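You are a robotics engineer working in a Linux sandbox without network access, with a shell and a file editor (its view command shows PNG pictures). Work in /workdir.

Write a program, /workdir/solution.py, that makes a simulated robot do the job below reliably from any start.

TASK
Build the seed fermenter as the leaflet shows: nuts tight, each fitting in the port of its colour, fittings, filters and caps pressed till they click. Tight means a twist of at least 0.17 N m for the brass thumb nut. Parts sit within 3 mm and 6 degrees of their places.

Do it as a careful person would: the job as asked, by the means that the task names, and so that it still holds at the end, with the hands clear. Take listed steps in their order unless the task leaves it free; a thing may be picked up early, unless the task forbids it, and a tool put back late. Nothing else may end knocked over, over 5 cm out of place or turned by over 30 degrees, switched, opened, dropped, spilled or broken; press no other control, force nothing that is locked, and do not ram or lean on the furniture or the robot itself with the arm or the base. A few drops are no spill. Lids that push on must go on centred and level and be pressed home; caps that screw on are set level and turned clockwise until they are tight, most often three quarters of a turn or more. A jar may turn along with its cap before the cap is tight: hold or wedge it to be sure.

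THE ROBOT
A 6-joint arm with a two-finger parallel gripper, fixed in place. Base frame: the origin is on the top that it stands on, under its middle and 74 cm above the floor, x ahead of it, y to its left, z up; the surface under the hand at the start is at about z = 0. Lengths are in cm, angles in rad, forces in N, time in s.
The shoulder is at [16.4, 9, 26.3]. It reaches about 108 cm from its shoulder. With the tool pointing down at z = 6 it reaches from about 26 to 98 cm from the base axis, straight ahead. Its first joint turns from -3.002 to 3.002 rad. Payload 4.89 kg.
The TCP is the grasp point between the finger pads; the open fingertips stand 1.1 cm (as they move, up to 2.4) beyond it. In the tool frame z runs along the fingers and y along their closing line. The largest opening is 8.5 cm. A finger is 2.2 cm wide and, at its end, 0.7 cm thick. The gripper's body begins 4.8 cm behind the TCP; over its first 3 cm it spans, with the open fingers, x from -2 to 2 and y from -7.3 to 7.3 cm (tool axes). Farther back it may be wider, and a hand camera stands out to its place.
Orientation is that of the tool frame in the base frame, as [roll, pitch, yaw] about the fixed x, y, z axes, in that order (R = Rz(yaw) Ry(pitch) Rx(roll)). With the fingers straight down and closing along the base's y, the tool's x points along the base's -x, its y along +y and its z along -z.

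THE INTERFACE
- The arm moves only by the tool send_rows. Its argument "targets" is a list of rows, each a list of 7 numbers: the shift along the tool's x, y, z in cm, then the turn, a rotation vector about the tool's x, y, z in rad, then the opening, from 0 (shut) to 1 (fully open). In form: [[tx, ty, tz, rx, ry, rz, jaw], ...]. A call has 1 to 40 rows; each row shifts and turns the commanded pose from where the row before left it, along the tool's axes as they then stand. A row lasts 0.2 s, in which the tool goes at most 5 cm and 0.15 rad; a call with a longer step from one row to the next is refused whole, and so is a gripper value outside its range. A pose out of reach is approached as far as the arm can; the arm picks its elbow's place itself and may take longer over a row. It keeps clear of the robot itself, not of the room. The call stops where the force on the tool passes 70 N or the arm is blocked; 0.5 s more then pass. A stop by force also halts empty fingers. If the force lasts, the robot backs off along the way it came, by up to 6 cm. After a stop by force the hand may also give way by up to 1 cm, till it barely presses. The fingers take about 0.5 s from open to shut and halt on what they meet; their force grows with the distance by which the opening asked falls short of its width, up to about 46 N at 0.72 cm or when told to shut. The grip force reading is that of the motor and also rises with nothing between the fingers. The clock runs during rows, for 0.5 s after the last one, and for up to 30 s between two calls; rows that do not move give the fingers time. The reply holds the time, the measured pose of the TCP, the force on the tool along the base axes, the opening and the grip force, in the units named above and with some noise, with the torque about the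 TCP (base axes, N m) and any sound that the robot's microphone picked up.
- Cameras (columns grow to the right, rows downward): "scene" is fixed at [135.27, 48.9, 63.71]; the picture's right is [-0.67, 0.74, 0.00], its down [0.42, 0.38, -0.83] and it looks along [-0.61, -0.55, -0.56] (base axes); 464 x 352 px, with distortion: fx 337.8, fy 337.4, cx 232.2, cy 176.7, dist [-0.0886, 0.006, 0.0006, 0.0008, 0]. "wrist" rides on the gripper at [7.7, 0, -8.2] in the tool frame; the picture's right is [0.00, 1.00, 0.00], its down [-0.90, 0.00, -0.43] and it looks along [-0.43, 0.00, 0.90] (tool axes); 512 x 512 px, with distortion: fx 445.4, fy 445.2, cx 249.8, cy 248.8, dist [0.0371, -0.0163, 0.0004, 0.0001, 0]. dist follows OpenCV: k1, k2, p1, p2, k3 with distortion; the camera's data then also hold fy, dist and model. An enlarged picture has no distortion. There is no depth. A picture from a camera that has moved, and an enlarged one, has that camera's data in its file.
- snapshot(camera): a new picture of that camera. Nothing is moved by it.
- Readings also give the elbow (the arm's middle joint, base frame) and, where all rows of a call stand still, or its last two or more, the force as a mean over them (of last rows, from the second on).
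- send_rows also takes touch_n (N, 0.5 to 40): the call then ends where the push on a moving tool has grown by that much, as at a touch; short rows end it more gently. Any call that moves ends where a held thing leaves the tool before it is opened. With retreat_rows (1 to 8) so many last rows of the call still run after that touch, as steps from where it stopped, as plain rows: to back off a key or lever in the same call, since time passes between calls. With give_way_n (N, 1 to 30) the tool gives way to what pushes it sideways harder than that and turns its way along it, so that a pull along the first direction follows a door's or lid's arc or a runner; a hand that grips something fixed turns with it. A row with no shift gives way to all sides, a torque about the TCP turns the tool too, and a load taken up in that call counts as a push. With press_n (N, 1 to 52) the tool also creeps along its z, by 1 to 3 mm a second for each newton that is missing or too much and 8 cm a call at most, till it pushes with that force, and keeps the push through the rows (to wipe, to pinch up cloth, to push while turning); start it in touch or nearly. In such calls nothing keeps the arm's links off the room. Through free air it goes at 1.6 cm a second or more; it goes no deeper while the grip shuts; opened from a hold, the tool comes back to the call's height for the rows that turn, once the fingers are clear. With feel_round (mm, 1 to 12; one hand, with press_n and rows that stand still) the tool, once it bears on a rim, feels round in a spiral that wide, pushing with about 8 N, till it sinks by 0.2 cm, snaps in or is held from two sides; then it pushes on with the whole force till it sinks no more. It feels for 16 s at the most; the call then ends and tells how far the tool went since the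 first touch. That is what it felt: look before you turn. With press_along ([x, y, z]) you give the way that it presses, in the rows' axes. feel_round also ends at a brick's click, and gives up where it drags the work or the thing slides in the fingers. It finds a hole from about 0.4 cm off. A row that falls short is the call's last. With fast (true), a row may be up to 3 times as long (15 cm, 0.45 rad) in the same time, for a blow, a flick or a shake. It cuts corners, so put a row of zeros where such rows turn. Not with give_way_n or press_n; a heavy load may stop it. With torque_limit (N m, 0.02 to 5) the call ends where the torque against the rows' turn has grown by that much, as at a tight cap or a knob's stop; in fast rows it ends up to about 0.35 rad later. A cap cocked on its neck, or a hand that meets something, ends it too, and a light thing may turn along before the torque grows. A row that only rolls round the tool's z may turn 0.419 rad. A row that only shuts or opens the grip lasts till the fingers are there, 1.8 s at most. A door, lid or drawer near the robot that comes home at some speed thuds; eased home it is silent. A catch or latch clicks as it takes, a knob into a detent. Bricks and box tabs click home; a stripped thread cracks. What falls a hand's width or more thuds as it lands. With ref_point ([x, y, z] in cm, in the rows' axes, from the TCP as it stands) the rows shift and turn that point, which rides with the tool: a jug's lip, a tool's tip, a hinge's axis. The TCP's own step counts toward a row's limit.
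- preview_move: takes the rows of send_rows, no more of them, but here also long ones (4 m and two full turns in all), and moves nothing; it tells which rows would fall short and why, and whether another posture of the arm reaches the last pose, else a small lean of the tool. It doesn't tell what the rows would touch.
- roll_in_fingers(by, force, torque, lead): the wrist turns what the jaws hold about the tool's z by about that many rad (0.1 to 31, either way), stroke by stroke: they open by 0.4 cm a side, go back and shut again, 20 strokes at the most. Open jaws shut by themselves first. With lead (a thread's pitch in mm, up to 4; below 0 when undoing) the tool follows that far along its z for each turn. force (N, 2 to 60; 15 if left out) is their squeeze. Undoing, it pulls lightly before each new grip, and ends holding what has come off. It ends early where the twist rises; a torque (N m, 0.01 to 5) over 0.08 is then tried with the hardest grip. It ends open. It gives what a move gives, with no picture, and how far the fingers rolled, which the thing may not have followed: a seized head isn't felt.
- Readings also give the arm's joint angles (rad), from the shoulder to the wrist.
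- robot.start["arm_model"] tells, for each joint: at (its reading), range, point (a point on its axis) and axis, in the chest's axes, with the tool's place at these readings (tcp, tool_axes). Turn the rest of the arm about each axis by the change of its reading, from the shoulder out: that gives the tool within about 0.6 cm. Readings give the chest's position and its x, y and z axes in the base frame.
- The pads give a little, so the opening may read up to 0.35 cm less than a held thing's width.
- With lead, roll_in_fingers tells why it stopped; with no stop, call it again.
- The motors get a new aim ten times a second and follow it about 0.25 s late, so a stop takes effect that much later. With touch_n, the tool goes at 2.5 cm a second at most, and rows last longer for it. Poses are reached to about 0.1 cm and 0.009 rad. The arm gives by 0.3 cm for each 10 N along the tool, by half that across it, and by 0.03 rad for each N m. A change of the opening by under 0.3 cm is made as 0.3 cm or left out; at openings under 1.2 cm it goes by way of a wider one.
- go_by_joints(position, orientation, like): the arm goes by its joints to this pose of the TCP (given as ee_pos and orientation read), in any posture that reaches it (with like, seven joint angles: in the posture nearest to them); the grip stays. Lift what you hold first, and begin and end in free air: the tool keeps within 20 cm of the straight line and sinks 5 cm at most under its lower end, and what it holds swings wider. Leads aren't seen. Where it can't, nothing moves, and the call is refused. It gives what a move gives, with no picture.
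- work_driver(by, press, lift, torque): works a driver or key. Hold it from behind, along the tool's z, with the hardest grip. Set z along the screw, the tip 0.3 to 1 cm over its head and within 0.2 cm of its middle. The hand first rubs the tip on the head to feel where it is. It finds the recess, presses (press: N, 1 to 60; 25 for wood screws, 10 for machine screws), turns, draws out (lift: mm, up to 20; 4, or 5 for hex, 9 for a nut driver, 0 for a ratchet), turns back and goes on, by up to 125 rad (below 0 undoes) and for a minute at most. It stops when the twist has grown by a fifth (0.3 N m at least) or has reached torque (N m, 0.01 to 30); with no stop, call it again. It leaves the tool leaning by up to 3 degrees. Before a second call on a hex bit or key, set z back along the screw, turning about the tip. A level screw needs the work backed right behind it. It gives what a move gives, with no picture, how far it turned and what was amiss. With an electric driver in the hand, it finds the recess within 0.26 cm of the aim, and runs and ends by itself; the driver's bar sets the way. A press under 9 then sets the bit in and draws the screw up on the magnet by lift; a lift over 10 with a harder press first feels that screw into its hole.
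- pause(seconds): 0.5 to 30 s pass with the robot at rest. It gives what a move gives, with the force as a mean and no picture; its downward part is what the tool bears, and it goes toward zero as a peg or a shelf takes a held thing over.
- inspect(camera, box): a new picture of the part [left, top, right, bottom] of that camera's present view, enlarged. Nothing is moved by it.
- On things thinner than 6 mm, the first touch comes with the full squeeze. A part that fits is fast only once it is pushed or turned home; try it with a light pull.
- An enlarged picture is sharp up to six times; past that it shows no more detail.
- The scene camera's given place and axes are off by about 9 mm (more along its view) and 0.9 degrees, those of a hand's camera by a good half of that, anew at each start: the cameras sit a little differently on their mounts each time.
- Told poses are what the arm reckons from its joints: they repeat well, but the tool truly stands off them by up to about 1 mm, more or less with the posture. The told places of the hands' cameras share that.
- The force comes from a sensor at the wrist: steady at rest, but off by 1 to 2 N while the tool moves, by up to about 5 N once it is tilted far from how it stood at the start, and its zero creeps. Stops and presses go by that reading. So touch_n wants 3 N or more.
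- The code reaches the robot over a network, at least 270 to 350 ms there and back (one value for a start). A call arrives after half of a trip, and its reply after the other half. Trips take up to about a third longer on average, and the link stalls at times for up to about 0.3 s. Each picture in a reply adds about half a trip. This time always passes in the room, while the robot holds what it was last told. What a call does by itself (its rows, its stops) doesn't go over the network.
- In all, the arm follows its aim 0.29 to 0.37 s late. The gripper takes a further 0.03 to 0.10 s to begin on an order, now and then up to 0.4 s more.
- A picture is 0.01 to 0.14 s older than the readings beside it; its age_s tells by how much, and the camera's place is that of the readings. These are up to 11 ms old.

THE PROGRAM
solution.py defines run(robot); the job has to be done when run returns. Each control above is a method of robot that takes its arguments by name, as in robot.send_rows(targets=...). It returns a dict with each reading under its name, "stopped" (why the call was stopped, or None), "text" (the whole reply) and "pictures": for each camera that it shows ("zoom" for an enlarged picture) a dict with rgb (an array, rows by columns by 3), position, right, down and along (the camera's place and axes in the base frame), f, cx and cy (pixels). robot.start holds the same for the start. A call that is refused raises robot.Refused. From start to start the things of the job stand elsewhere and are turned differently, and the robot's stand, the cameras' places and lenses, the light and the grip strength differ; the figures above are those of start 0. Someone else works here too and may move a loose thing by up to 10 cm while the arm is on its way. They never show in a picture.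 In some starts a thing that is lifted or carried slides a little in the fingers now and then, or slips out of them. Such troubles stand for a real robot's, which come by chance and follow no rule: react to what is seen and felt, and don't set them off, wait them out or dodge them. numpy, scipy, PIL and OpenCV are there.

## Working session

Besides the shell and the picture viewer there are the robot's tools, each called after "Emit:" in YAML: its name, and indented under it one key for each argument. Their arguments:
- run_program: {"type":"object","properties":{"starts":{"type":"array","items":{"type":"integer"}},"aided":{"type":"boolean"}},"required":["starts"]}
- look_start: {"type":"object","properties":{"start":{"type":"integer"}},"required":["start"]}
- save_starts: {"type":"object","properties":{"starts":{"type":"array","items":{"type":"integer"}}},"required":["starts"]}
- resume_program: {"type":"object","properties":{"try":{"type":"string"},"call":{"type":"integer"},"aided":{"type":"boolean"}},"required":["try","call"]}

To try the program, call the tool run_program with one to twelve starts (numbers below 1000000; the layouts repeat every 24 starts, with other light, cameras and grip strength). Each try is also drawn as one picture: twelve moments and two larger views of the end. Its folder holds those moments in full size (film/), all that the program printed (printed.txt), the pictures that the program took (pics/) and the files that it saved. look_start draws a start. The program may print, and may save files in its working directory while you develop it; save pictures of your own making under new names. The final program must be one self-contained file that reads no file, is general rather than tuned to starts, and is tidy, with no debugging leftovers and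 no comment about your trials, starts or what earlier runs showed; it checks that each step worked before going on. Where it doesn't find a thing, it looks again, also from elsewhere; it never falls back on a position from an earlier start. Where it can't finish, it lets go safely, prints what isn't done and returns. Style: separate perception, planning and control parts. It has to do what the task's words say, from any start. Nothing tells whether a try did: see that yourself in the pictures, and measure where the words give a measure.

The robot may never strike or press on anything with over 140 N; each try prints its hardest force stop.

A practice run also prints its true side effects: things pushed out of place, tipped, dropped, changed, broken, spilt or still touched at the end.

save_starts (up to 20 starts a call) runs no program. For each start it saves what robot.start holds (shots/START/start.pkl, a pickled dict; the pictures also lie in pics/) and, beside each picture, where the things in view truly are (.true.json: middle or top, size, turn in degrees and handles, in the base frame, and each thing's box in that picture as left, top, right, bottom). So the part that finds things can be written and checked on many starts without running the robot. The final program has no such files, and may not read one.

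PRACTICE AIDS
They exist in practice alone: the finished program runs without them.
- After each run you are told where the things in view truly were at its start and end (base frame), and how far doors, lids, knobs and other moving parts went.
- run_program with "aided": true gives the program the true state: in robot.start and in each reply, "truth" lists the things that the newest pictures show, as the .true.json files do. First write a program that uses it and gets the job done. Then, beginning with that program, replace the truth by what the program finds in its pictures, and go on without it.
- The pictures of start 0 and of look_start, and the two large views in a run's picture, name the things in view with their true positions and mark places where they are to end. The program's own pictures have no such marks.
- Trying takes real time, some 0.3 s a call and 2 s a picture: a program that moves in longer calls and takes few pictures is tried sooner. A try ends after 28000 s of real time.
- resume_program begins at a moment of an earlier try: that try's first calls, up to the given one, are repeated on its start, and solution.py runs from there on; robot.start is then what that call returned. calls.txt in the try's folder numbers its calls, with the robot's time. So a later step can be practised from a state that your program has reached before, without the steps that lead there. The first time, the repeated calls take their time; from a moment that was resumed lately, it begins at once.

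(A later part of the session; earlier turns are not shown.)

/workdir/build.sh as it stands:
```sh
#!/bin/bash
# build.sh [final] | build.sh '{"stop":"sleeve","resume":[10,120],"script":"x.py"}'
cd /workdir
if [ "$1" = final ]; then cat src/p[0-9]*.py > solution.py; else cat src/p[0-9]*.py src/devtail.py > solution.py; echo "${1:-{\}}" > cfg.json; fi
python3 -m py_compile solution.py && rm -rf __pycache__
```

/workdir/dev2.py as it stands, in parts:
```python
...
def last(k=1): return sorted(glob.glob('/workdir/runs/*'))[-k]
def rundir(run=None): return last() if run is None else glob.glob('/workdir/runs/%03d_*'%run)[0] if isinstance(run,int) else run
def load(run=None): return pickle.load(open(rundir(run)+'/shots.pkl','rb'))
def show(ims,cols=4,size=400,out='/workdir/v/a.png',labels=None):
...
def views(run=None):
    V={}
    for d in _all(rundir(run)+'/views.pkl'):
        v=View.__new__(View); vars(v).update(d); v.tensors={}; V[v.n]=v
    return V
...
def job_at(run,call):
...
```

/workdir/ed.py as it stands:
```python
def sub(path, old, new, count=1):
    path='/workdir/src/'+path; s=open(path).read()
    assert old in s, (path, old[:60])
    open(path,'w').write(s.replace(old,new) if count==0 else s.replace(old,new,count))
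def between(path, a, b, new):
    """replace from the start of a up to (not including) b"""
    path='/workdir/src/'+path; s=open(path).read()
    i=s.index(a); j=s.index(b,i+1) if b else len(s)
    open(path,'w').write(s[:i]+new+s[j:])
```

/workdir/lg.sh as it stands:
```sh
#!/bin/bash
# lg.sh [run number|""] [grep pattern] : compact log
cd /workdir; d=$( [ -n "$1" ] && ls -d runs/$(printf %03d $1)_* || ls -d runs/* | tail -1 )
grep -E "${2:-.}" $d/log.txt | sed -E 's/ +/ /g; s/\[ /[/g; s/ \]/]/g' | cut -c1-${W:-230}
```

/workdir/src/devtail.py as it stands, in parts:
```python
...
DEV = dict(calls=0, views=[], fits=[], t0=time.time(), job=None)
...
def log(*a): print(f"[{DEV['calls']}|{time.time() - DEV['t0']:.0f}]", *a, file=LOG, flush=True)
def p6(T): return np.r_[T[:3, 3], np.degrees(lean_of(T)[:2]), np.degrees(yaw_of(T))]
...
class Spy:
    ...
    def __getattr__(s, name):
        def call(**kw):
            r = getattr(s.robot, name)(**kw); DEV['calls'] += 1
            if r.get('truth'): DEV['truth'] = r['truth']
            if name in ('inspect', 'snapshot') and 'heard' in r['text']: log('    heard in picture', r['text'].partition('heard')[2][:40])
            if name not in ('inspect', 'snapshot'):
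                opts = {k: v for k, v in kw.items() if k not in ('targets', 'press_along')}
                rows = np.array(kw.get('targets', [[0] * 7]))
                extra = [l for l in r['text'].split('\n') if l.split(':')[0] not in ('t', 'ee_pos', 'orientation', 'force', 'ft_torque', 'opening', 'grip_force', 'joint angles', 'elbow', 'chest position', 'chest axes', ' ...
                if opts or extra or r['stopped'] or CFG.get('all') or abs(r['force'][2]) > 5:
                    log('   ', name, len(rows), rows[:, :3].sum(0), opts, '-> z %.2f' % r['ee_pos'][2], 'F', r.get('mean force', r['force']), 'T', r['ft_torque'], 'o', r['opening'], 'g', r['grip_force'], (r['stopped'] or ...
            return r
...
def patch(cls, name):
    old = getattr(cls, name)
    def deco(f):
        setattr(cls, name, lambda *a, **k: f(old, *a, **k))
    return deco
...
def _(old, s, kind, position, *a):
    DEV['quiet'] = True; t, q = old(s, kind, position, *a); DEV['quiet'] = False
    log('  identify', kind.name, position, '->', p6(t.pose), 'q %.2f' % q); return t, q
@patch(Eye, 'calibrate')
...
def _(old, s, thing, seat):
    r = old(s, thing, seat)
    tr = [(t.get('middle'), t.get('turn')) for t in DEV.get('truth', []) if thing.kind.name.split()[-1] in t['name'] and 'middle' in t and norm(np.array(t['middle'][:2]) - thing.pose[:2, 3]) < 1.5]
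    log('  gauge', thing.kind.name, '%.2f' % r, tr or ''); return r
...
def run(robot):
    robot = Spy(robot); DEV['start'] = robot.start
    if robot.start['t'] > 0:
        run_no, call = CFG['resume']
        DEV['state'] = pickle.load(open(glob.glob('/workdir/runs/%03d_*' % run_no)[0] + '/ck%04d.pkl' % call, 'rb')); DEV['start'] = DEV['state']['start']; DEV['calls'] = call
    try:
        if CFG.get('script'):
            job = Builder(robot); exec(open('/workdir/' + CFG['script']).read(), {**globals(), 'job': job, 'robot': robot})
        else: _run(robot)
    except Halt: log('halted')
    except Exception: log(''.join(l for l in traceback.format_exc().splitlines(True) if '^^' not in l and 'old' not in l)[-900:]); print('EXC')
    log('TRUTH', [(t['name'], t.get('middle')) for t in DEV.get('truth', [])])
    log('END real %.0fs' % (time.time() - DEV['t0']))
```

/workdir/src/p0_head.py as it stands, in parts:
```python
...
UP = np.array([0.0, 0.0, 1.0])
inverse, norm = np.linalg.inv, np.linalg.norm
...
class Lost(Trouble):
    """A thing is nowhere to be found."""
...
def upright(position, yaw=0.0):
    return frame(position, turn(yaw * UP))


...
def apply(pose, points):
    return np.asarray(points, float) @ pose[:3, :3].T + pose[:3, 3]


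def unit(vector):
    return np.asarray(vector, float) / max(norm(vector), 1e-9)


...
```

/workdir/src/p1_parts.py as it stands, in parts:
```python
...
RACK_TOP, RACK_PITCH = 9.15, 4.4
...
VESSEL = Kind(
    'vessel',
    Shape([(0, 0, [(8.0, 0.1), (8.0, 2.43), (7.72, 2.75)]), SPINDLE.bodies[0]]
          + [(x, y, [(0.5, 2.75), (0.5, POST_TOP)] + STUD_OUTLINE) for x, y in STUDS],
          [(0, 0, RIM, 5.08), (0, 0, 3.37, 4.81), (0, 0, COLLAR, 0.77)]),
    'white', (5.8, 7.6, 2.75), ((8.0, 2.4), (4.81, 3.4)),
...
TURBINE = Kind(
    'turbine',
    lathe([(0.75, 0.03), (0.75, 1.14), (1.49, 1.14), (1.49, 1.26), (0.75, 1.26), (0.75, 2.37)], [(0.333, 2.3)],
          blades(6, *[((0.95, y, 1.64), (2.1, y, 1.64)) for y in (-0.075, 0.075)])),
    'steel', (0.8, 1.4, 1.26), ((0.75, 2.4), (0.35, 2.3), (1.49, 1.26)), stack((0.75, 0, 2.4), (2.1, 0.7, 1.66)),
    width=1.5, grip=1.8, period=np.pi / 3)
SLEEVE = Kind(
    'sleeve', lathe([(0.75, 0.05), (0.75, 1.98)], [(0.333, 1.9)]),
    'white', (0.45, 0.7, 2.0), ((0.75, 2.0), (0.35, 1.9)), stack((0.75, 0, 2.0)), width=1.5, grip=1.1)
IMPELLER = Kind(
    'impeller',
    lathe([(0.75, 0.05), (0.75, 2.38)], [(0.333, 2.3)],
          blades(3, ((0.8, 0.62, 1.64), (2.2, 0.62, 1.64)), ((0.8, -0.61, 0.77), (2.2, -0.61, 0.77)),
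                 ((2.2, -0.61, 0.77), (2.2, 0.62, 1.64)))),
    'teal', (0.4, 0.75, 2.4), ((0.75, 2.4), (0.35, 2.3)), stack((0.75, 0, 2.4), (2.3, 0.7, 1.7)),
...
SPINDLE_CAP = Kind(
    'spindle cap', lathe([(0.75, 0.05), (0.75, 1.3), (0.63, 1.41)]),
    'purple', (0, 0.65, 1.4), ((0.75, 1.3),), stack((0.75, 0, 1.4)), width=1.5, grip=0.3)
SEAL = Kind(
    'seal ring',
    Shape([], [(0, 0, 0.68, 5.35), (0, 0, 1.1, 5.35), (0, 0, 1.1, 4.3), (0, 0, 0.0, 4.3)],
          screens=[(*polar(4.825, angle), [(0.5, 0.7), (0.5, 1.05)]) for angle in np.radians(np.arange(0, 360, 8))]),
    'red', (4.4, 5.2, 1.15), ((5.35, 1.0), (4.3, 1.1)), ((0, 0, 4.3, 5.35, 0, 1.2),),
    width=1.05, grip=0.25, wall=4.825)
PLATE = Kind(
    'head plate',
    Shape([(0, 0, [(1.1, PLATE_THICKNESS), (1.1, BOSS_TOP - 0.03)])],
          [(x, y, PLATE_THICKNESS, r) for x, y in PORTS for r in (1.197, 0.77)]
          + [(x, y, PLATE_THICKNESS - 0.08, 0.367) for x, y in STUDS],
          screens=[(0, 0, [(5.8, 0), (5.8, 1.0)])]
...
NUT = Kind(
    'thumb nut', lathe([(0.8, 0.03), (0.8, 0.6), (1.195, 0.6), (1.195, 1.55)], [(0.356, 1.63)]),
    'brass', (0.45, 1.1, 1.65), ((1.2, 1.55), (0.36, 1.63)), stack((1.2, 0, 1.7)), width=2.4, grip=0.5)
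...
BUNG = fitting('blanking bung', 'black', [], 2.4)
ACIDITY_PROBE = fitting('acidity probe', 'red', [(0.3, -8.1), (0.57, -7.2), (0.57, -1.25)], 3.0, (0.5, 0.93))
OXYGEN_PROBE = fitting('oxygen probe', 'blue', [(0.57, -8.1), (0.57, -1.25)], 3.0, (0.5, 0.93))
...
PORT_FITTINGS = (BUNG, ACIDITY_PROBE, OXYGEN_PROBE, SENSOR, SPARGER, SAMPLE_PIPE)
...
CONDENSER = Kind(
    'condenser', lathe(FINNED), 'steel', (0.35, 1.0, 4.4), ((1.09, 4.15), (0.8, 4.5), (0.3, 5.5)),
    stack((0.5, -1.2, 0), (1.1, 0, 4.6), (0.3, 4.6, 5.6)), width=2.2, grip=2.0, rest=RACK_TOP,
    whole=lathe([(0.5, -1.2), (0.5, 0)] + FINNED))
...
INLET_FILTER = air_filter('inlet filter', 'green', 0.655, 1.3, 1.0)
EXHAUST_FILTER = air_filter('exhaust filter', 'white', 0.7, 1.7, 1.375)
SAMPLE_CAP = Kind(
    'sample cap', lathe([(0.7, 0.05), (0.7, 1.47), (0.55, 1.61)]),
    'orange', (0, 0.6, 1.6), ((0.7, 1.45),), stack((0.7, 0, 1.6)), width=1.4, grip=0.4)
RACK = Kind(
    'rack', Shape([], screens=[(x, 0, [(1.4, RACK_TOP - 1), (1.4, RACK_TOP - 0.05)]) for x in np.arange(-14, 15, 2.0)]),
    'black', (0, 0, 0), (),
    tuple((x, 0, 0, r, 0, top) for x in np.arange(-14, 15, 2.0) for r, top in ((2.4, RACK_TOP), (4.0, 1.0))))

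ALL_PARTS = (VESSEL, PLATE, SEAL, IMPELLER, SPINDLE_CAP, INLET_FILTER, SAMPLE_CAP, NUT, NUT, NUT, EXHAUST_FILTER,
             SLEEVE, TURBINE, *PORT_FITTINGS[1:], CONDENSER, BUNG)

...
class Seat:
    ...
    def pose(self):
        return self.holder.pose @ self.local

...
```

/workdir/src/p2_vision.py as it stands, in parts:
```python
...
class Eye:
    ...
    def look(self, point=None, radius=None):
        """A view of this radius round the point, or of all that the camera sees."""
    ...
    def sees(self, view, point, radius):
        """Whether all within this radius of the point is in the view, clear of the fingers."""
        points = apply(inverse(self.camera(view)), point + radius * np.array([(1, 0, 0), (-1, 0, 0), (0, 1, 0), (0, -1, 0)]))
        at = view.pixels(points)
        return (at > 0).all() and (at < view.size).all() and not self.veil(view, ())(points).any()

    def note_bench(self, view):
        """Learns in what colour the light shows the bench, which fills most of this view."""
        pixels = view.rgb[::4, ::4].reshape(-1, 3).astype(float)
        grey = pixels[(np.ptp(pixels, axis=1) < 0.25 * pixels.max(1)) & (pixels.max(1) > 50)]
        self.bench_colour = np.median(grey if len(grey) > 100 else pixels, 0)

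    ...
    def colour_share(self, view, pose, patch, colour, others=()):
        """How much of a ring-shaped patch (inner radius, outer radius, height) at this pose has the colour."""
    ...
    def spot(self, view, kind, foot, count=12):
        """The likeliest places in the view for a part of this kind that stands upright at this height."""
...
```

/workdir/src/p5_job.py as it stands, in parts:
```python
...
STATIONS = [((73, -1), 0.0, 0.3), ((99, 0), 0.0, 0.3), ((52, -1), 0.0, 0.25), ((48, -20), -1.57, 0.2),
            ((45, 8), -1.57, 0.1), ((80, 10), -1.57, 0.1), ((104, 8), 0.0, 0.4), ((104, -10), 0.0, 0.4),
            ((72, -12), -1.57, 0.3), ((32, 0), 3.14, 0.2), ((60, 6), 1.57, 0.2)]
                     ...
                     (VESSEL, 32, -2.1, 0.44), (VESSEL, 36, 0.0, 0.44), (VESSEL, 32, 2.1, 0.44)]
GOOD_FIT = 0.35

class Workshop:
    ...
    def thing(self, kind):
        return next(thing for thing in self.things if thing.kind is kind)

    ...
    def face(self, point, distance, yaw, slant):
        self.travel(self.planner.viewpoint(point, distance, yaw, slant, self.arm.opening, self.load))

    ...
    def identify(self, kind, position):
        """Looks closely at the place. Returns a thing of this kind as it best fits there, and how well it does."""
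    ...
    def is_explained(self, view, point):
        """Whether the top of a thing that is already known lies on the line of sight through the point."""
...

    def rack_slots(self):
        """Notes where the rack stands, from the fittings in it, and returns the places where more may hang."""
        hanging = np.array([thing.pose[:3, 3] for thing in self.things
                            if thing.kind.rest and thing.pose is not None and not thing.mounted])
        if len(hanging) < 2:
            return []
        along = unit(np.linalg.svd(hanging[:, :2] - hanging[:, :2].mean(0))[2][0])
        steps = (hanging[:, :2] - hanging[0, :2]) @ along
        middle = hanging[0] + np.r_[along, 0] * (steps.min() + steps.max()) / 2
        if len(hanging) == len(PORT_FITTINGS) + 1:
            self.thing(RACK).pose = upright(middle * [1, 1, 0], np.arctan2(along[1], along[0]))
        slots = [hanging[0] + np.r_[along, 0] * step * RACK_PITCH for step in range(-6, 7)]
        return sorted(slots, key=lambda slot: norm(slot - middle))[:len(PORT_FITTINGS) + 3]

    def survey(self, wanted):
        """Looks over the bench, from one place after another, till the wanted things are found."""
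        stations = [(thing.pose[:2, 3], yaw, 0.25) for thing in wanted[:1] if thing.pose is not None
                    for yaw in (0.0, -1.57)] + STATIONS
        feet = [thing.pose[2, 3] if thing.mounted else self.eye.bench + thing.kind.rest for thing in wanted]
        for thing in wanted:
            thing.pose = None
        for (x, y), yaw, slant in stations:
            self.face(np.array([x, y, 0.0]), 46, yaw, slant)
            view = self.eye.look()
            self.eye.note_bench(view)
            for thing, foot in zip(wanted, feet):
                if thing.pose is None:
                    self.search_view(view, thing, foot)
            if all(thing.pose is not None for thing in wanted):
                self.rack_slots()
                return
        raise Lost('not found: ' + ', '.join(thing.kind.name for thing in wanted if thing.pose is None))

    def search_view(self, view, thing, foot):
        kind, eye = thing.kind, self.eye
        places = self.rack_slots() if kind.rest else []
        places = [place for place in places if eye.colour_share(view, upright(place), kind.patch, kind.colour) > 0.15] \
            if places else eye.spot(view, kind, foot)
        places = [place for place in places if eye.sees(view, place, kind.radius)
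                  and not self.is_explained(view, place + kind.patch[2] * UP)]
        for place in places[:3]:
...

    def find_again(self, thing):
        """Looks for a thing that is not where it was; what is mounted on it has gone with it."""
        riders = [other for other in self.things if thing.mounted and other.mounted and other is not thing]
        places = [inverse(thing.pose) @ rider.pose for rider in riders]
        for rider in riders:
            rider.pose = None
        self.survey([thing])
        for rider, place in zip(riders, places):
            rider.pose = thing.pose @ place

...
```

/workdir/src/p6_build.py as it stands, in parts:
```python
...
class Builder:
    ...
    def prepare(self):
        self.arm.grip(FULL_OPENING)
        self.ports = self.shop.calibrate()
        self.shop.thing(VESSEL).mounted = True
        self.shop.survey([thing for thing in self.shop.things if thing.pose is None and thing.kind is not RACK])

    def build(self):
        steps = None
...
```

```bash
cd /workdir && python3 - <<'E'
from ed import *
sub('devtail.py',"""[(t.get('middle'), t.get('turn')) for t in DEV.get('truth', []) if thing.kind.name.split()[-1] in t['name'] and 'middle' in t and norm(np.array(t['middle'][:2]) - thing.pose[:2, 3]) < 1.5]""",
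"""[(t['centre'], t.get('foot_top_z'), t.get('tilt')) for t in DEV.get('truth', []) if thing.kind.name.split()[-1] in t['name'] and 'centre' in t and norm(np.array(t['centre'][:2]) - thing.pose[:2, 3]) < 1.5]""")
sub('devtail.py',"(t['name'], t.get('middle'))","(t['name'], t.get('centre'))")
E
./build.sh '{}'
```

```text
(no output)
```

Emit:
run_program:
  starts: [1,2]
  aided: true

```text
start 1: the program ran to its end; ended at 197 s after 146 calls; force stops 0; side effects: none; picture: runs/021_start1/film.png
truly, at the start (base frame, cm): fermenter vessel middle [71.1, -7.6, 7.5], turned -177.0 degrees; steel turbine middle [86.0, 15.1, 1.2], turned 167.0 degrees; white spacer sleeve middle [80.6, 12.7, 1.0], turned -179.0 degrees; teal impeller middle [97.1, 6.4, 1.2], turned -172.0 degrees; red seal ring middle [109.9, -0.2, 0.6], turned 178.0 degrees; beige head plate middle [91.4, -8.1, 1.7], turned -155.0 degrees; purple spindle cap middle [103.3, 8.6, 0.7], turned -175.0 degrees; brass thumb nut middle [52.8, -2.3, 0.9], turned 152.0 degrees; brass thumb nut middle [53.4, -8.5, 0.9], turned 161.0 degrees; brass thumb nut middle [46.8, 5.5, 0.9], turned -179.0 degrees; red acidity probe middle [34.7, -19.5, 7.1], turned 180.0 degrees; blue oxygen probe middle [52.3, -19.5, 7.1], turned 180.0 degrees; yellow temperature sensor middle [39.1, -19.5, 7.0], turned 180.0 degrees; green air sparger middle [30.3, -19.5, 7.5], turned 180.0 degrees; orange sample pipe middle [47.9, -19.5, 7.0], turned 180.0 degrees; black blanking bung middle [56.7, -19.5, 9.8], turned 180.0 degrees
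truly, at the end (base frame, cm): fermenter vessel middle [71.1, -7.6, 7.5], turned -177.0 degrees; steel turbine middle [71.1, -7.6, 5.2], turned 126.0 degrees; white spacer sleeve middle [80.6, 12.7, 1.0], turned -179.0 degrees; teal impeller middle [97.1, 6.4, 1.2], turned -172.0 degrees; red seal ring middle [109.9, -0.2, 0.6], turned 178.0 degrees; beige head plate middle [91.4, -8.1, 1.7], turned -155.0 degrees; purple spindle cap middle [103.3, 8.6, 0.7], turned -175.0 degrees; brass thumb nut middle [52.8, -2.3, 0.9], turned 152.0 degrees; brass thumb nut middle [53.4, -8.5, 0.9], turned 161.0 degrees; brass thumb nut middle [46.8, 5.5, 0.9], turned -179.0 degrees; red acidity probe middle [34.7, -19.5, 7.1], turned 180.0 degrees; blue oxygen probe middle [52.3, -19.5, 7.1], turned 180.0 degrees; yellow temperature sensor middle [39.1, -19.5, 7.0], turned 180.0 degrees; green air sparger middle [30.3, -19.5, 7.5], turned 180.0 degrees; orange sample pipe middle [47.9, -19.5, 7.0], turned 180.0 degrees; black blanking bung middle [56.7, -19.5, 9.8], turned 180.0 degrees
Stopped, as not found: turbine. Not done: turbine, sleeve, impeller, spindle cap, seal ring, head plate, thumb nut, blanking bung, acidity probe, oxygen probe, temperature sensor, air sparger, sample pipe, condenser, sample cap, inlet filter, exhaust filter.

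start 2: the program ran to its end; ended at 119 s after 86 calls; force stops 0; side effects: none; picture: runs/021_start2/film.png
truly, at the start (base frame, cm): fermenter vessel middle [71.3, -0.2, 7.5], turned 165.0 degrees; steel turbine middle [73.1, 13.9, 1.2], turned 143.0 degrees; white spacer sleeve middle [92.0, 2.3, 1.0], turned 171.0 degrees; teal impeller middle [97.0, 4.4, 1.2], turned -164.0 degrees; red seal ring middle [109.4, -2.3, 0.6], turned 147.0 degrees; beige head plate middle [91.7, -9.2, 1.7], turned 168.0 degrees; purple spindle cap middle [101.1, 15.5, 0.7], turned 155.0 degrees; brass thumb nut middle [56.9, 2.9, 0.9], turned -155.0 degrees; brass thumb nut middle [52.1, -0.5, 0.9], turned 172.0 degrees; red acidity probe middle [39.4, -23.8, 7.1], turned -160.0 degrees; blue oxygen probe middle [56.0, -17.7, 7.1], turned -160.0 degrees; yellow temperature sensor middle [43.6, -22.3, 7.0], turned -160.0 degrees; green air sparger middle [35.3, -25.3, 7.5], turned -160.0 degrees; orange sample pipe middle [51.8, -19.3, 7.0], turned -160.0 degrees; black blanking bung middle [60.1, -16.2, 9.8], turned -160.0 degrees; green inlet filter middle [62.0, 13.9, 1.5], turned -156.0 degrees
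truly, at the end (base frame, cm): fermenter vessel middle [71.3, -0.2, 7.5], turned 165.0 degrees; steel turbine middle [73.1, 13.9, 1.2], turned 143.0 degrees; white spacer sleeve middle [92.0, 2.3, 1.0], turned 171.0 degrees; teal impeller middle [97.0, 4.4, 1.2], turned -164.0 degrees; red seal ring middle [109.4, -2.3, 0.6], turned 147.0 degrees; beige head plate middle [91.7, -9.2, 1.7], turned 168.0 degrees; purple spindle cap middle [101.1, 15.5, 0.7], turned 155.0 degrees; brass thumb nut middle [56.9, 2.9, 0.9], turned -155.0 degrees; brass thumb nut middle [52.1, -0.5, 0.9], turned 172.0 degrees; red acidity probe middle [39.4, -23.8, 7.1], turned -160.0 degrees; blue oxygen probe middle [56.0, -17.7, 7.1], turned -160.0 degrees; yellow temperature sensor middle [43.6, -22.3, 7.0], turned -160.0 degrees; green air sparger middle [35.3, -25.3, 7.5], turned -160.0 degrees; orange sample pipe middle [51.8, -19.3, 7.0], turned -160.0 degrees; black blanking bung middle [60.1, -16.2, 9.8], turned -160.0 degrees; green inlet filter middle [62.0, 13.9, 1.5], turned -156.0 degrees
Stopped, as not found: acidity probe, air sparger, sample pipe, condenser, blanking bung. Not done: all parts.
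```

```bash
cd /workdir; for r in 21 22; do W=200 ./lg.sh $r "CHECK|TROUBLE|gauge|END|Error|File|calibrate"; done
```

```text
runs/021_start2/log.txt:[23|28] calibrate [-0.084 0.247 -0.22 -0.497 -0.401 -0.448] [array([91.827, -8.142, 0.005, 0. , 0. , 167.912]), array([71.205, -0.18 , 0.044, 0. , 0. , 165.385])] q 0.80
runs/021_start2/log.txt:[83|85] !! TROUBLE not found: acidity probe, air sparger, sample pipe, condenser, blanking bung
runs/021_start2/log.txt:[86|88] END real 88s
[23|28] calibrate [-0.084 0.247 -0.22 -0.497 -0.401 -0.448] [array([91.827, -8.142, 0.005, 0. , 0. , 167.912]), array([71.205, -0.18 , 0.044, 0. , 0. , 165.385])] q 0.80
[83|85] !! TROUBLE not found: acidity probe, air sparger, sample pipe, condenser, blanking bung
[86|88] END real 88sgrep: runs/021_start1: Is a directory
ls: cannot access 'runs/022_*': No such file or directory
```

```bash
cd /workdir && cat > lg.sh <<'E'
#!/bin/bash
# lg.sh run[_start] [grep pattern] : compact log
cd /workdir; r=${1%%_*}; s=${1#*_}; [ "$s" = "$1" ] && s='*'
for d in runs/$(printf %03d $r)_start$s; do echo "## $d"
grep -E "${2:-.}" $d/log.txt | sed -E 's/ +/ /g; s/\[ /[/g; s/ \]/]/g' | cut -c1-${W:-230}; done
E
python3 - <<'E'
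s=open('/workdir/dev2.py').read()
s=s.replace("def rundir(run=None): return last() if run is None else glob.glob('/workdir/runs/%03d_*'%run)[0] if isinstance(run,int) else run",
"def rundir(run=None): return last() if run is None else glob.glob('/workdir/runs/%03d_*'%run)[0] if isinstance(run,int) else '/workdir/runs/%03d_start%d'%run if isinstance(run,tuple) else run")
open('/workdir/dev2.py','w').write(s)
from ed import *
sub('devtail.py',"glob.glob('/workdir/runs/%03d_*' % run_no)[0] + ","'/workdir/runs/' + run_no + ")
E
W=170 ./lg.sh 21_2 "identify" | tail -n +3;  W=170 ./lg.sh 21_1 | sed -n '/CHECKPOINT/,$p' | head -50
```

```text
[5|6] identify head plate [90.732 -7.765 0.] -> [90.823 -7.706 0. 0. 0. 167.45] q 0.88
[26|33] identify impeller [97.083 4.622 0.024] -> [97.106 4.629 0.024 0. 0. 75.618] q 0.77
[27|34] identify spindle cap [100.883 15.622 0.024] -> [100.905 15.657 0.024 0. 0. 0.] q 0.87
[28|35] identify inlet filter [61.783 13.822 0.024] -> [61.838 13.997 0.024 0. 0. 0.] q 0.87
[29|36] identify sample cap [54.983 14.822 0.024] -> [54.987 14.933 0.024 0. 0. 0.] q 0.88
[30|37] identify thumb nut [57.783 -4.178 0.024] -> [57.801 -4.122 0.024 0. 0. 0.] q 0.70
[31|38] identify thumb nut [56.783 2.822 0.024] -> [56.791 2.943 0.024 0. 0. 0.] q 0.72
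[32|39] identify exhaust filter [72.683 13.422 0.024] -> [72.847 13.19 0.024 0. 0. 0.] q 0.17
[33|40] identify sleeve [91.883 2.422 0.024] -> [91.856 2.41 0.024 0. 0. 0.] q 0.95
[34|41] identify turbine [72.983 14.022 0.024] -> [73. 14.04 0.024 0. 0. 22.563] q 0.72
[35|42] identify oxygen probe [56.083 -16.478 9.174] -> [55.87 -17.509 9.174 0. 0. 0.] q 0.64
[36|43] identify temperature sensor [53.883 -0.578 9.174] -> [53.686 -0.554 9.174 0. 0. 0.] q 0.51
[37|44] identify condenser [54.746 -8.781 9.174] -> [55.399 -9.503 9.174 0. 0. 0.] q 0.03
[38|44] identify condenser [55.308 -13.145 9.174] -> [55.371 -12.098 9.174 0. 0. 0.] q 0.06
[39|45] identify condenser [54.183 -4.417 9.174] -> [54.293 -4.011 9.174 0. 0. 0.] q 0.01
[40|46] identify blanking bung [55.308 -13.145 9.174] -> [55.306 -12.4 9.174 0. 0. 0.] q 0.03
[43|48] identify seal ring [109.116 -2.261 0.024] -> [109.22 -2.191 0.024 0. 0. 0.] q 0.92
[46|52] identify thumb nut [51.914 -0.455 0.024] -> [51.936 -0.354 0.024 0. 0. 0.] q 0.76
[47|53] identify exhaust filter [45.214 8.945 0.024] -> [45.281 8.962 0.024 0. 0. 0.] q 0.82
[48|53] identify condenser [54.746 -8.781 9.174] -> [53.635 -8.173 9.174 0. 0. 0.] q 0.02
[49|54] identify condenser [55.308 -13.145 9.174] -> [54.29 -13.598 9.174 0. 0. 0.] q 0.02
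[50|55] identify condenser [54.183 -4.417 9.174] -> [53.689 -3.567 9.174 0. 0. 0.] q 0.17
[51|56] identify blanking bung [54.746 -8.781 9.174] -> [54.762 -8.516 9.174 0. 0. 0.] q 0.03
[52|56] identify blanking bung [55.308 -13.145 9.174] -> [55.994 -12.892 9.174 0. 0. 0.] q 0.07
[53|57] identify blanking bung [56.432 -21.873 9.174] -> [56.432 -21.873 9.174 0. 0. 0.] q 0.00
[56|60] identify condenser [54.746 -8.781 9.174] -> [55.752 -8.244 9.174 0. 0. 0.] q 0.02
[57|60] identify condenser [55.308 -13.145 9.174] -> [54.604 -13.823 9.174 0. 0. 0.] q 0.09
[58|61] identify condenser [54.183 -4.417 9.174] -> [55.222 -4.934 9.174 0. 0. 0.] q 0.09
[61|63] identify condenser [54.746 -8.781 9.174] -> [54.292 -8.99 9.174 0. 0. 0.] q 0.05
[62|64] identify condenser [54.183 -4.417 9.174] -> [54.886 -4.139 9.174 0. 0. 0.] q 0.01
[63|65] identify condenser [53.059 4.311 9.174] -> [53.893 5.021 9.174 0. 0. 0.] q 0.20
[64|65] identify blanking bung [54.746 -8.781 9.174] -> [54.411 -9.342 9.174 0. 0. 0.] q 0.06
[65|66] identify blanking bung [55.308 -13.145 9.174] -> [54.501 -12.885 9.174 0. 0. 0.] q 0.25
[74|75] identify condenser [54.746 -8.781 9.174] -> [55.777 -9.878 9.174 0. 0. 0.] q 0.03
[75|76] identify condenser [55.308 -13.145 9.174] -> [55.483 -12.526 9.174 0. 0. 0.] q 0.04
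[76|77] identify condenser [54.183 -4.417 9.174] -> [54.788 -3.795 9.174 0. 0. 0.] q 0.00
[81|84] identify condenser [54.746 -8.781 9.174] -> [55.773 -9.849 9.174 0. 0. 0.] q 0.04
[82|84] identify condenser [54.183 -4.417 9.174] -> [53.851 -3.615 9.174 0. 0. 0.] q 0.05
[83|85] identify condenser [53.059 4.311 9.174] -> [52.076 3.718 9.174 0. 0. 0.] q 0.01
[67|69] == CHECKPOINT 0 thread_on turbine real 69s t 78.5
[67|69] grasp turbine yaw -44 tilt 0 0.3s
[70|73] fit turbine [70] q 0.79 d [-0.081 0.049 -0.037 0. 0. 0.129] at [85.987 15.225 0.029 0. 0. -13.523]
[72|75] send_rows 4 [0.02 0.04 1.27] {'touch_n': 6} -> z 4.32 F [-0.1, 0.0, 0.7] T [-0.03, -0.01, 0.01] o 2.73 g 0.0 
[73|76] fit turbine [73] q 0.80 d [-0.003 0.011 0.062 0. 0. -0.072] at [85.984 15.236 0.091 0. 0. -13.595]
[73|76] fit turbine [70, 73] q 0.78 d [-0.02 0.016 0.032 0. 0. 0.019] at [85.964 15.252 0.123 0. 0. -13.576]
[76|79] fit turbine [76] q 0.67 d [0.004 0.014 -0.003 -0.017 -0.022 0.382] at [85.995 15.33 2.58 0.015 0.03 -13.68]
[78|83] fit turbine [78] q 0.68 d [0.005 0.009 -0.001 0.379 0.022 0.134] at [71.121 -7.61 14.471 -0.28 0.262 -56.529]
[80|85] fit vessel [80] q 0.71 d [0.001 -0.002 0.036 0. 0. 0.028] at [71.069 -7.472 0.089 0. 0. -177.008]
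[80|85] fit vessel [79, 80] q 0.76 d [0.01 0. -0.001 0. 0. -0.066] at [71.079 -7.472 0.089 0. 0. -177.074]
[82|88] fit turbine [82] q 0.66 d [0.001 -0.002 -0.008 0.11 0.008 0.114] at [71.055 -7.459 12.222 -0. -0.034 -56.982]
[83|90] send_rows 8 [0. 0.02 1.43] {'touch_n': 7} -> z 14.97 F [-0.7, 0.2, 0.3] T [-0.06, -0.08, 0.0] o 1.45 g 43.2 
[83|90] lower to 6.80 got 6.75
[84|94] send_rows 13 [0.04 0.02 4.95] {'touch_n': 8} -> z 10.56 F [-0.4, 0.3, 1.3] T [-0.08, -0.01, 0.02] o 0.6 g 42.5 stopped in row 13: the force on the tool changed by
[84|94] !! TROUBLE the turbine is not where it was
[90|100] identify turbine [76.031 -31.156 0.066] -> [77.061 -30.932 0.066 0. 0. 45.152] q 0.11
[91|101] identify turbine [77.231 -31.156 0.066] -> [76.665 -32.105 0.066 0. 0. -1.074] q 0.16
[94|104] identify turbine [78.824 -32.87 0.066] -> [79.023 -33.146 0.066 0. 0. 46.417] q 0.10
[95|105] identify turbine [74.224 -32.97 0.066] -> [73.461 -33.635 0.066 0. 0. 24.004] q 0.17
[96|106] identify turbine [75.324 -33.27 0.066] -> [74.47 -34.212 0.066 0. 0. 0.666] q 0.15
[99|109] identify turbine [102.213 8.342 0.066] -> [102.89 8.57 0.066 0. 0. 62.515] q 0.10
[100|110] identify turbine [100.813 8.142 0.066] -> [102.167 8.443 0.066 0. 0. 35.696] q 0.12
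[101|111] identify turbine [79.113 12.042 0.066] -> [80.441 12.778 0.066 0. 0. 1.26] q 0.24
[104|114] identify turbine [95.144 6.204 0.066] -> [96.29 6.24 0.066 0. 0. -4.743] q 0.16
[105|115] identify turbine [127.844 17.904 0.066] -> [129.242 18.576 0.066 0. 0. -17.451] q 0.05
[106|116] identify turbine [80.244 11.404 0.066] -> [80.532 12.853 0.066 0. 0. 1.119] q 0.23
[109|119] identify turbine [80.143 12.631 0.066] -> [80.257 12.63 0.066 0. 0. 5.345] q 0.30
[110|120] identify turbine [78.143 11.931 0.066] -> [79.445 12.363 0.066 0. 0. 50.381] q 0.15
[111|121] identify turbine [81.443 -6.869 0.066] -> [81.666 -6.194 0.066 0. 0. 28.354] q 0.15
[114|124] identify turbine [69.97 -25.414 0.066] -> [68.952 -24.581 0.066 0. 0. 9.805] q 0.11
[115|125] identify turbine [73.07 -27.614 0.066] -> [73.088 -27.7 0.066 0. 0. 38.602] q 0.24
[116|126] identify turbine [58.47 -18.114 0.066] -> [59.286 -19.035 0.066 0. 0. -0.348] q 0.14
[119|128] identify turbine [50.995 -13.324 0.066] -> [51.194 -12.886 0.066 0. 0. 55.005] q 0.02
[124|134] identify turbine [102.462 8.719 0.066] -> [102.467 8.785 0.066 0. 0. -3.563] q 0.14
[125|135] identify turbine [95.062 6.519 0.066] -> [96.525 6.646 0.066 0. 0. -2.656] q 0.16
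[126|136] identify turbine [127.862 18.319 0.066] -> [128.85 18.096 0.066 0. 0. -1.369] q 0.06
[129|139] identify turbine [102.574 8.189 0.066] -> [102.574 8.219 0.066 0. 0. 22.182] q 0.15
[130|139] identify turbine [87.274 -25.211 0.066] -> [87.615 -25.757 0.066 0. 0. 10.401] q 0.23
[131|140] identify turbine [100.274 -24.511 0.066] -> [100.667 -24.712 0.066 0. 0. 29.042] q 0.16
[134|144] identify turbine [74.071 -32.603 0.066] -> [73.298 -33.973 0.066 0. 0. 1.847] q 0.12
[135|144] identify turbine [78.771 -32.603 0.066] -> [78.851 -33.825 0.066 0. 0. 2.102] q 0.14
[136|145] identify turbine [75.271 -32.903 0.066] -> [76.163 -33.945 0.066 0. 0. 2.259] q 0.14
[139|149] identify turbine [43.586 -22.741 0.066] -> [44.2 -23.866 0.066 0. 0. 11.459] q 0.00
[140|149] identify turbine [23.486 18.359 0.066] -> [23.489 19.38 0.066 0. 0. -0.473] q 0.06
[143|154] identify turbine [79.384 11.434 0.066] -> [80.423 12.68 0.066 0. 0. 17.115] q 0.27
[143|154] !! TROUBLE not found: turbine
[146|157] TRUTH [('fermenter vessel', [71.1, -7.6, 7.5]), ('steel turbine', [71.1, -7.6, 5.2]), ('white spacer sleeve', [80.6, 12.7, 1.0]), ('teal impeller', [97.1, 6.4, 
[146|157] END real 157s
```

```bash
cd /workdir && grep -A1 "^\[84|" runs/021_start1/log.txt | head -3; sed -n '82,87p' runs/021_start1/calls.txt; python3 -c "
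from dev2 import *
j=job_at((21,1),67)
V=views((21,1)); print(sorted(V)[-50:-38])
show([V[n] for n in (73,76,78,80,82,89)],3,420)"
```

```text
[84|94]     send_rows 13 [0.04 0.02 4.95] {'touch_n': 8} -> z 10.56 F [-0.4, 0.3, 1.3] T [-0.08, -0.01, 0.02] o 0.6 g 42.5 stopped in row 13: the force on the tool changed by as much as was ask 
[84|94] !! TROUBLE the turbine is not where it was
[90|100]   identify turbine [ 76.031 -31.156   0.066] -> [ 77.061 -30.932   0.066   0.      0.     45.152] q 0.11
82 104.2 s inspect
83 107.0 s send_rows
84 110.7 s send_rows
85 112.3 s send_rows
86 114.1 s send_rows
87 115.9 s send_rows
[70, 73, 76, 78, 79, 80, 82, 89, 90, 91, 93, 94]
```

View /workdir/v/a.png

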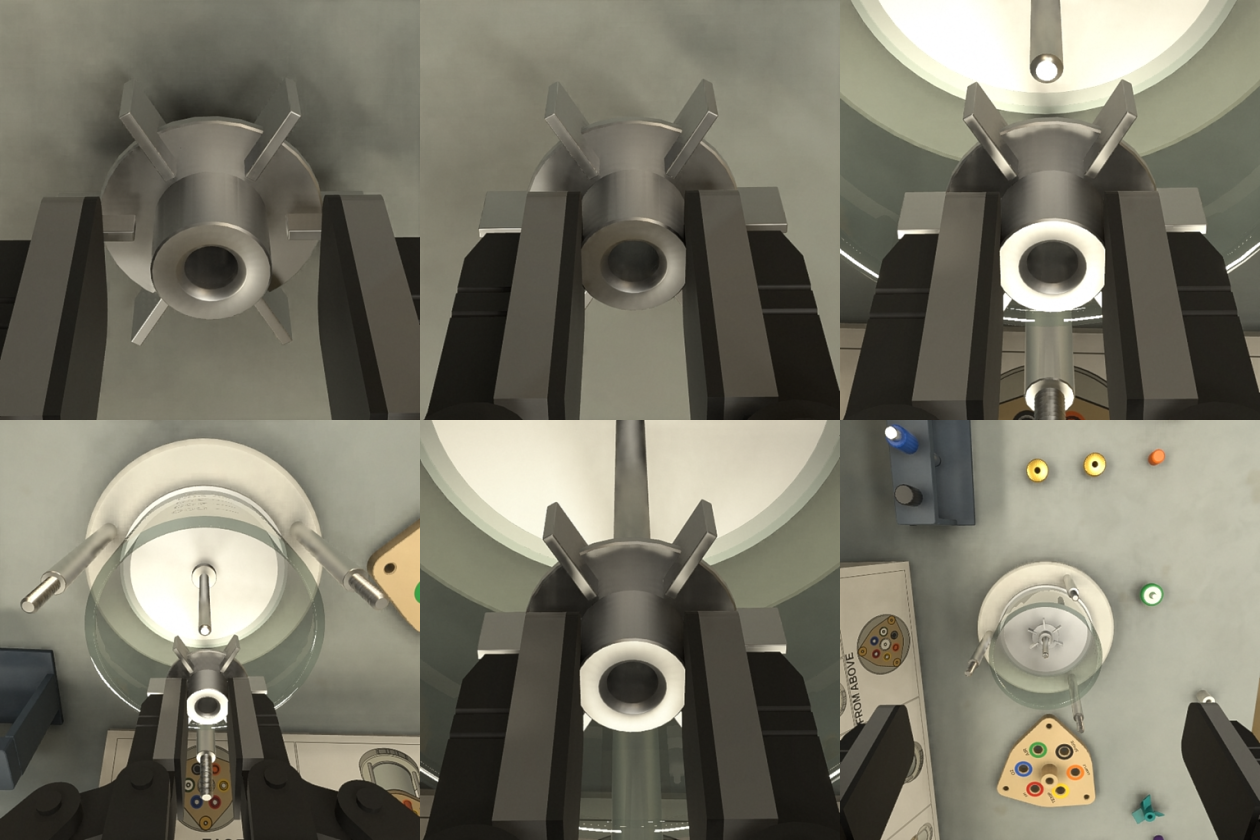

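```bash
cd /workdir && W=170 ./lg.sh 12 "touch_n': 8" | head -5; python3 - <<'E'
from ed import *
between('p5_job.py','    def rack_slots(self','    def find_again(self','''    def rack_slots(self):
        """The places where a fitting may hang: in line with the two probes, whose colours are unmistakable."""
        rack, first, second = (self.thing(kind).pose for kind in (RACK, ACIDITY_PROBE, OXYGEN_PROBE))
        if rack is not None:
            return [apply(rack, (step * RACK_PITCH, 0, RACK_TOP)) for step in range(-3, 4)]
        if first is None or second is None:
            return []
        along = unit((second - first)[:3, 3])
        return [first[:3, 3] + step * RACK_PITCH * along for step in sorted(range(-5, 7), key=lambda step: abs(step - 2))]

    def note_rack(self):
        """Notes where the rack stands, from the fittings that hang in it."""
        hanging = np.array([thing.pose[:2, 3] for thing in self.things if thing.kind.rest])
        along = np.linalg.svd(hanging - hanging.mean(0))[2][0]
        self.thing(RACK).pose = upright((*hanging.mean(0), self.eye.bench), np.arctan2(along[1], along[0]))

    def survey(self, wanted):
        """Looks over the bench, from one place after another, till the wanted things are found."""
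        stations = [(thing.pose[:2, 3], yaw, 0.25) for thing in wanted[:1] if thing.pose is not None
                    for yaw in (0.0, -1.57)] + STATIONS
        feet = {thing: thing.pose[2, 3] if thing.mounted else self.eye.bench + thing.kind.rest for thing in wanted}
        guesses = {thing: [] for thing in wanted}
        for thing in wanted:
            thing.pose = None
        for (x, y), yaw, slant in stations:
            self.face(np.array([x, y, 0.0]), 46, yaw, slant)
            view = self.eye.look()
            self.eye.note_bench(view)
            for thing in wanted:
                if thing.pose is None:
                    guesses[thing] += self.search_view(view, thing, feet[thing])
            if all(thing.pose is not None for thing in wanted):
                return
        for thing in wanted:
            if thing.pose is None and guesses[thing]:
                thing.pose = max(guesses[thing], key=lambda guess: guess[0])[1]
        if any(thing.pose is None for thing in wanted):
            raise Lost('not found: ' + ', '.join(thing.kind.name for thing in wanted if thing.pose is None))

    def search_view(self, view, thing, foot):
        """Gives the thing its pose if the view surely shows it. Returns the less sure finds as (quality, pose)."""
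        kind, eye, guesses = thing.kind, self.eye, []
        places = [place for place in self.rack_slots()
                  if kind.rest and eye.colour_share(view, upright(place), kind.patch, kind.colour) > 0.15]
        if not kind.rest or kind in (ACIDITY_PROBE, OXYGEN_PROBE) or self.thing(RACK).pose is not None:
            places += eye.spot(view, kind, foot)
        places = [place for place in places if eye.sees(view, place, kind.radius)
                  and not self.is_explained(view, place + kind.patch[2] * UP)]
        for place in places[:3]:
            found, quality = self.identify(kind, place)
            if quality > GOOD_FIT and not self.is_explained(view, apply(found.pose, kind.patch[2] * UP)):
                guesses.append((quality, found.pose))
                if quality > SURE_FIT:
                    thing.pose = found.pose
                    break
        return guesses

''')
sub('p5_job.py','GOOD_FIT = 0.35','GOOD_FIT, SURE_FIT = 0.35, 0.6')
sub('p6_build.py',"""thing.kind is not RACK])
""","""thing.kind is not RACK])
        self.shop.note_rack()
""")
sub('p1_parts.py',"""ALL_PARTS = (VESSEL, PLATE, SEAL, IMPELLER, SPINDLE_CAP, INLET_FILTER, SAMPLE_CAP, NUT, NUT, NUT, EXHAUST_FILTER,
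             SLEEVE, TURBINE, *PORT_FITTINGS[1:], CONDENSER, BUNG)""","""ALL_PARTS = (VESSEL, PLATE, SEAL, IMPELLER, SPINDLE_CAP, *PORT_FITTINGS[1:], CONDENSER, BUNG,
             INLET_FILTER, SAMPLE_CAP, NUT, NUT, NUT, EXHAUST_FILTER, SLEEVE, TURBINE)""")
sub('devtail.py',"if r.get('truth'): DEV['truth'] = r['truth']","if r.get('truth'): DEV['truth'] = r['truth']; DEV.setdefault('all', {}).update({(t['name'], round(t['centre'][0] / 3), round(t['centre'][1] / 3)): t for t in r['truth'] if 'centre' in t})")
sub('devtail.py',"""    log('  identify', kind.name, position, '->', p6(t.pose), 'q %.2f' % q); return t, q""","""    d = [norm(np.array(x['centre'][:2]) - t.pose[:2, 3]) for x in DEV.get('all', {}).values() if kind.name in x['name']]
    log('  identify', kind.name, position[:2], '->', t.pose[:2, 3], 'q %.2f' % q, 'off %.1f' % min(d) if d else ''); return t, q""")
E
./build.sh '{"stop":0}'
```

```text
## runs/012_start0
```

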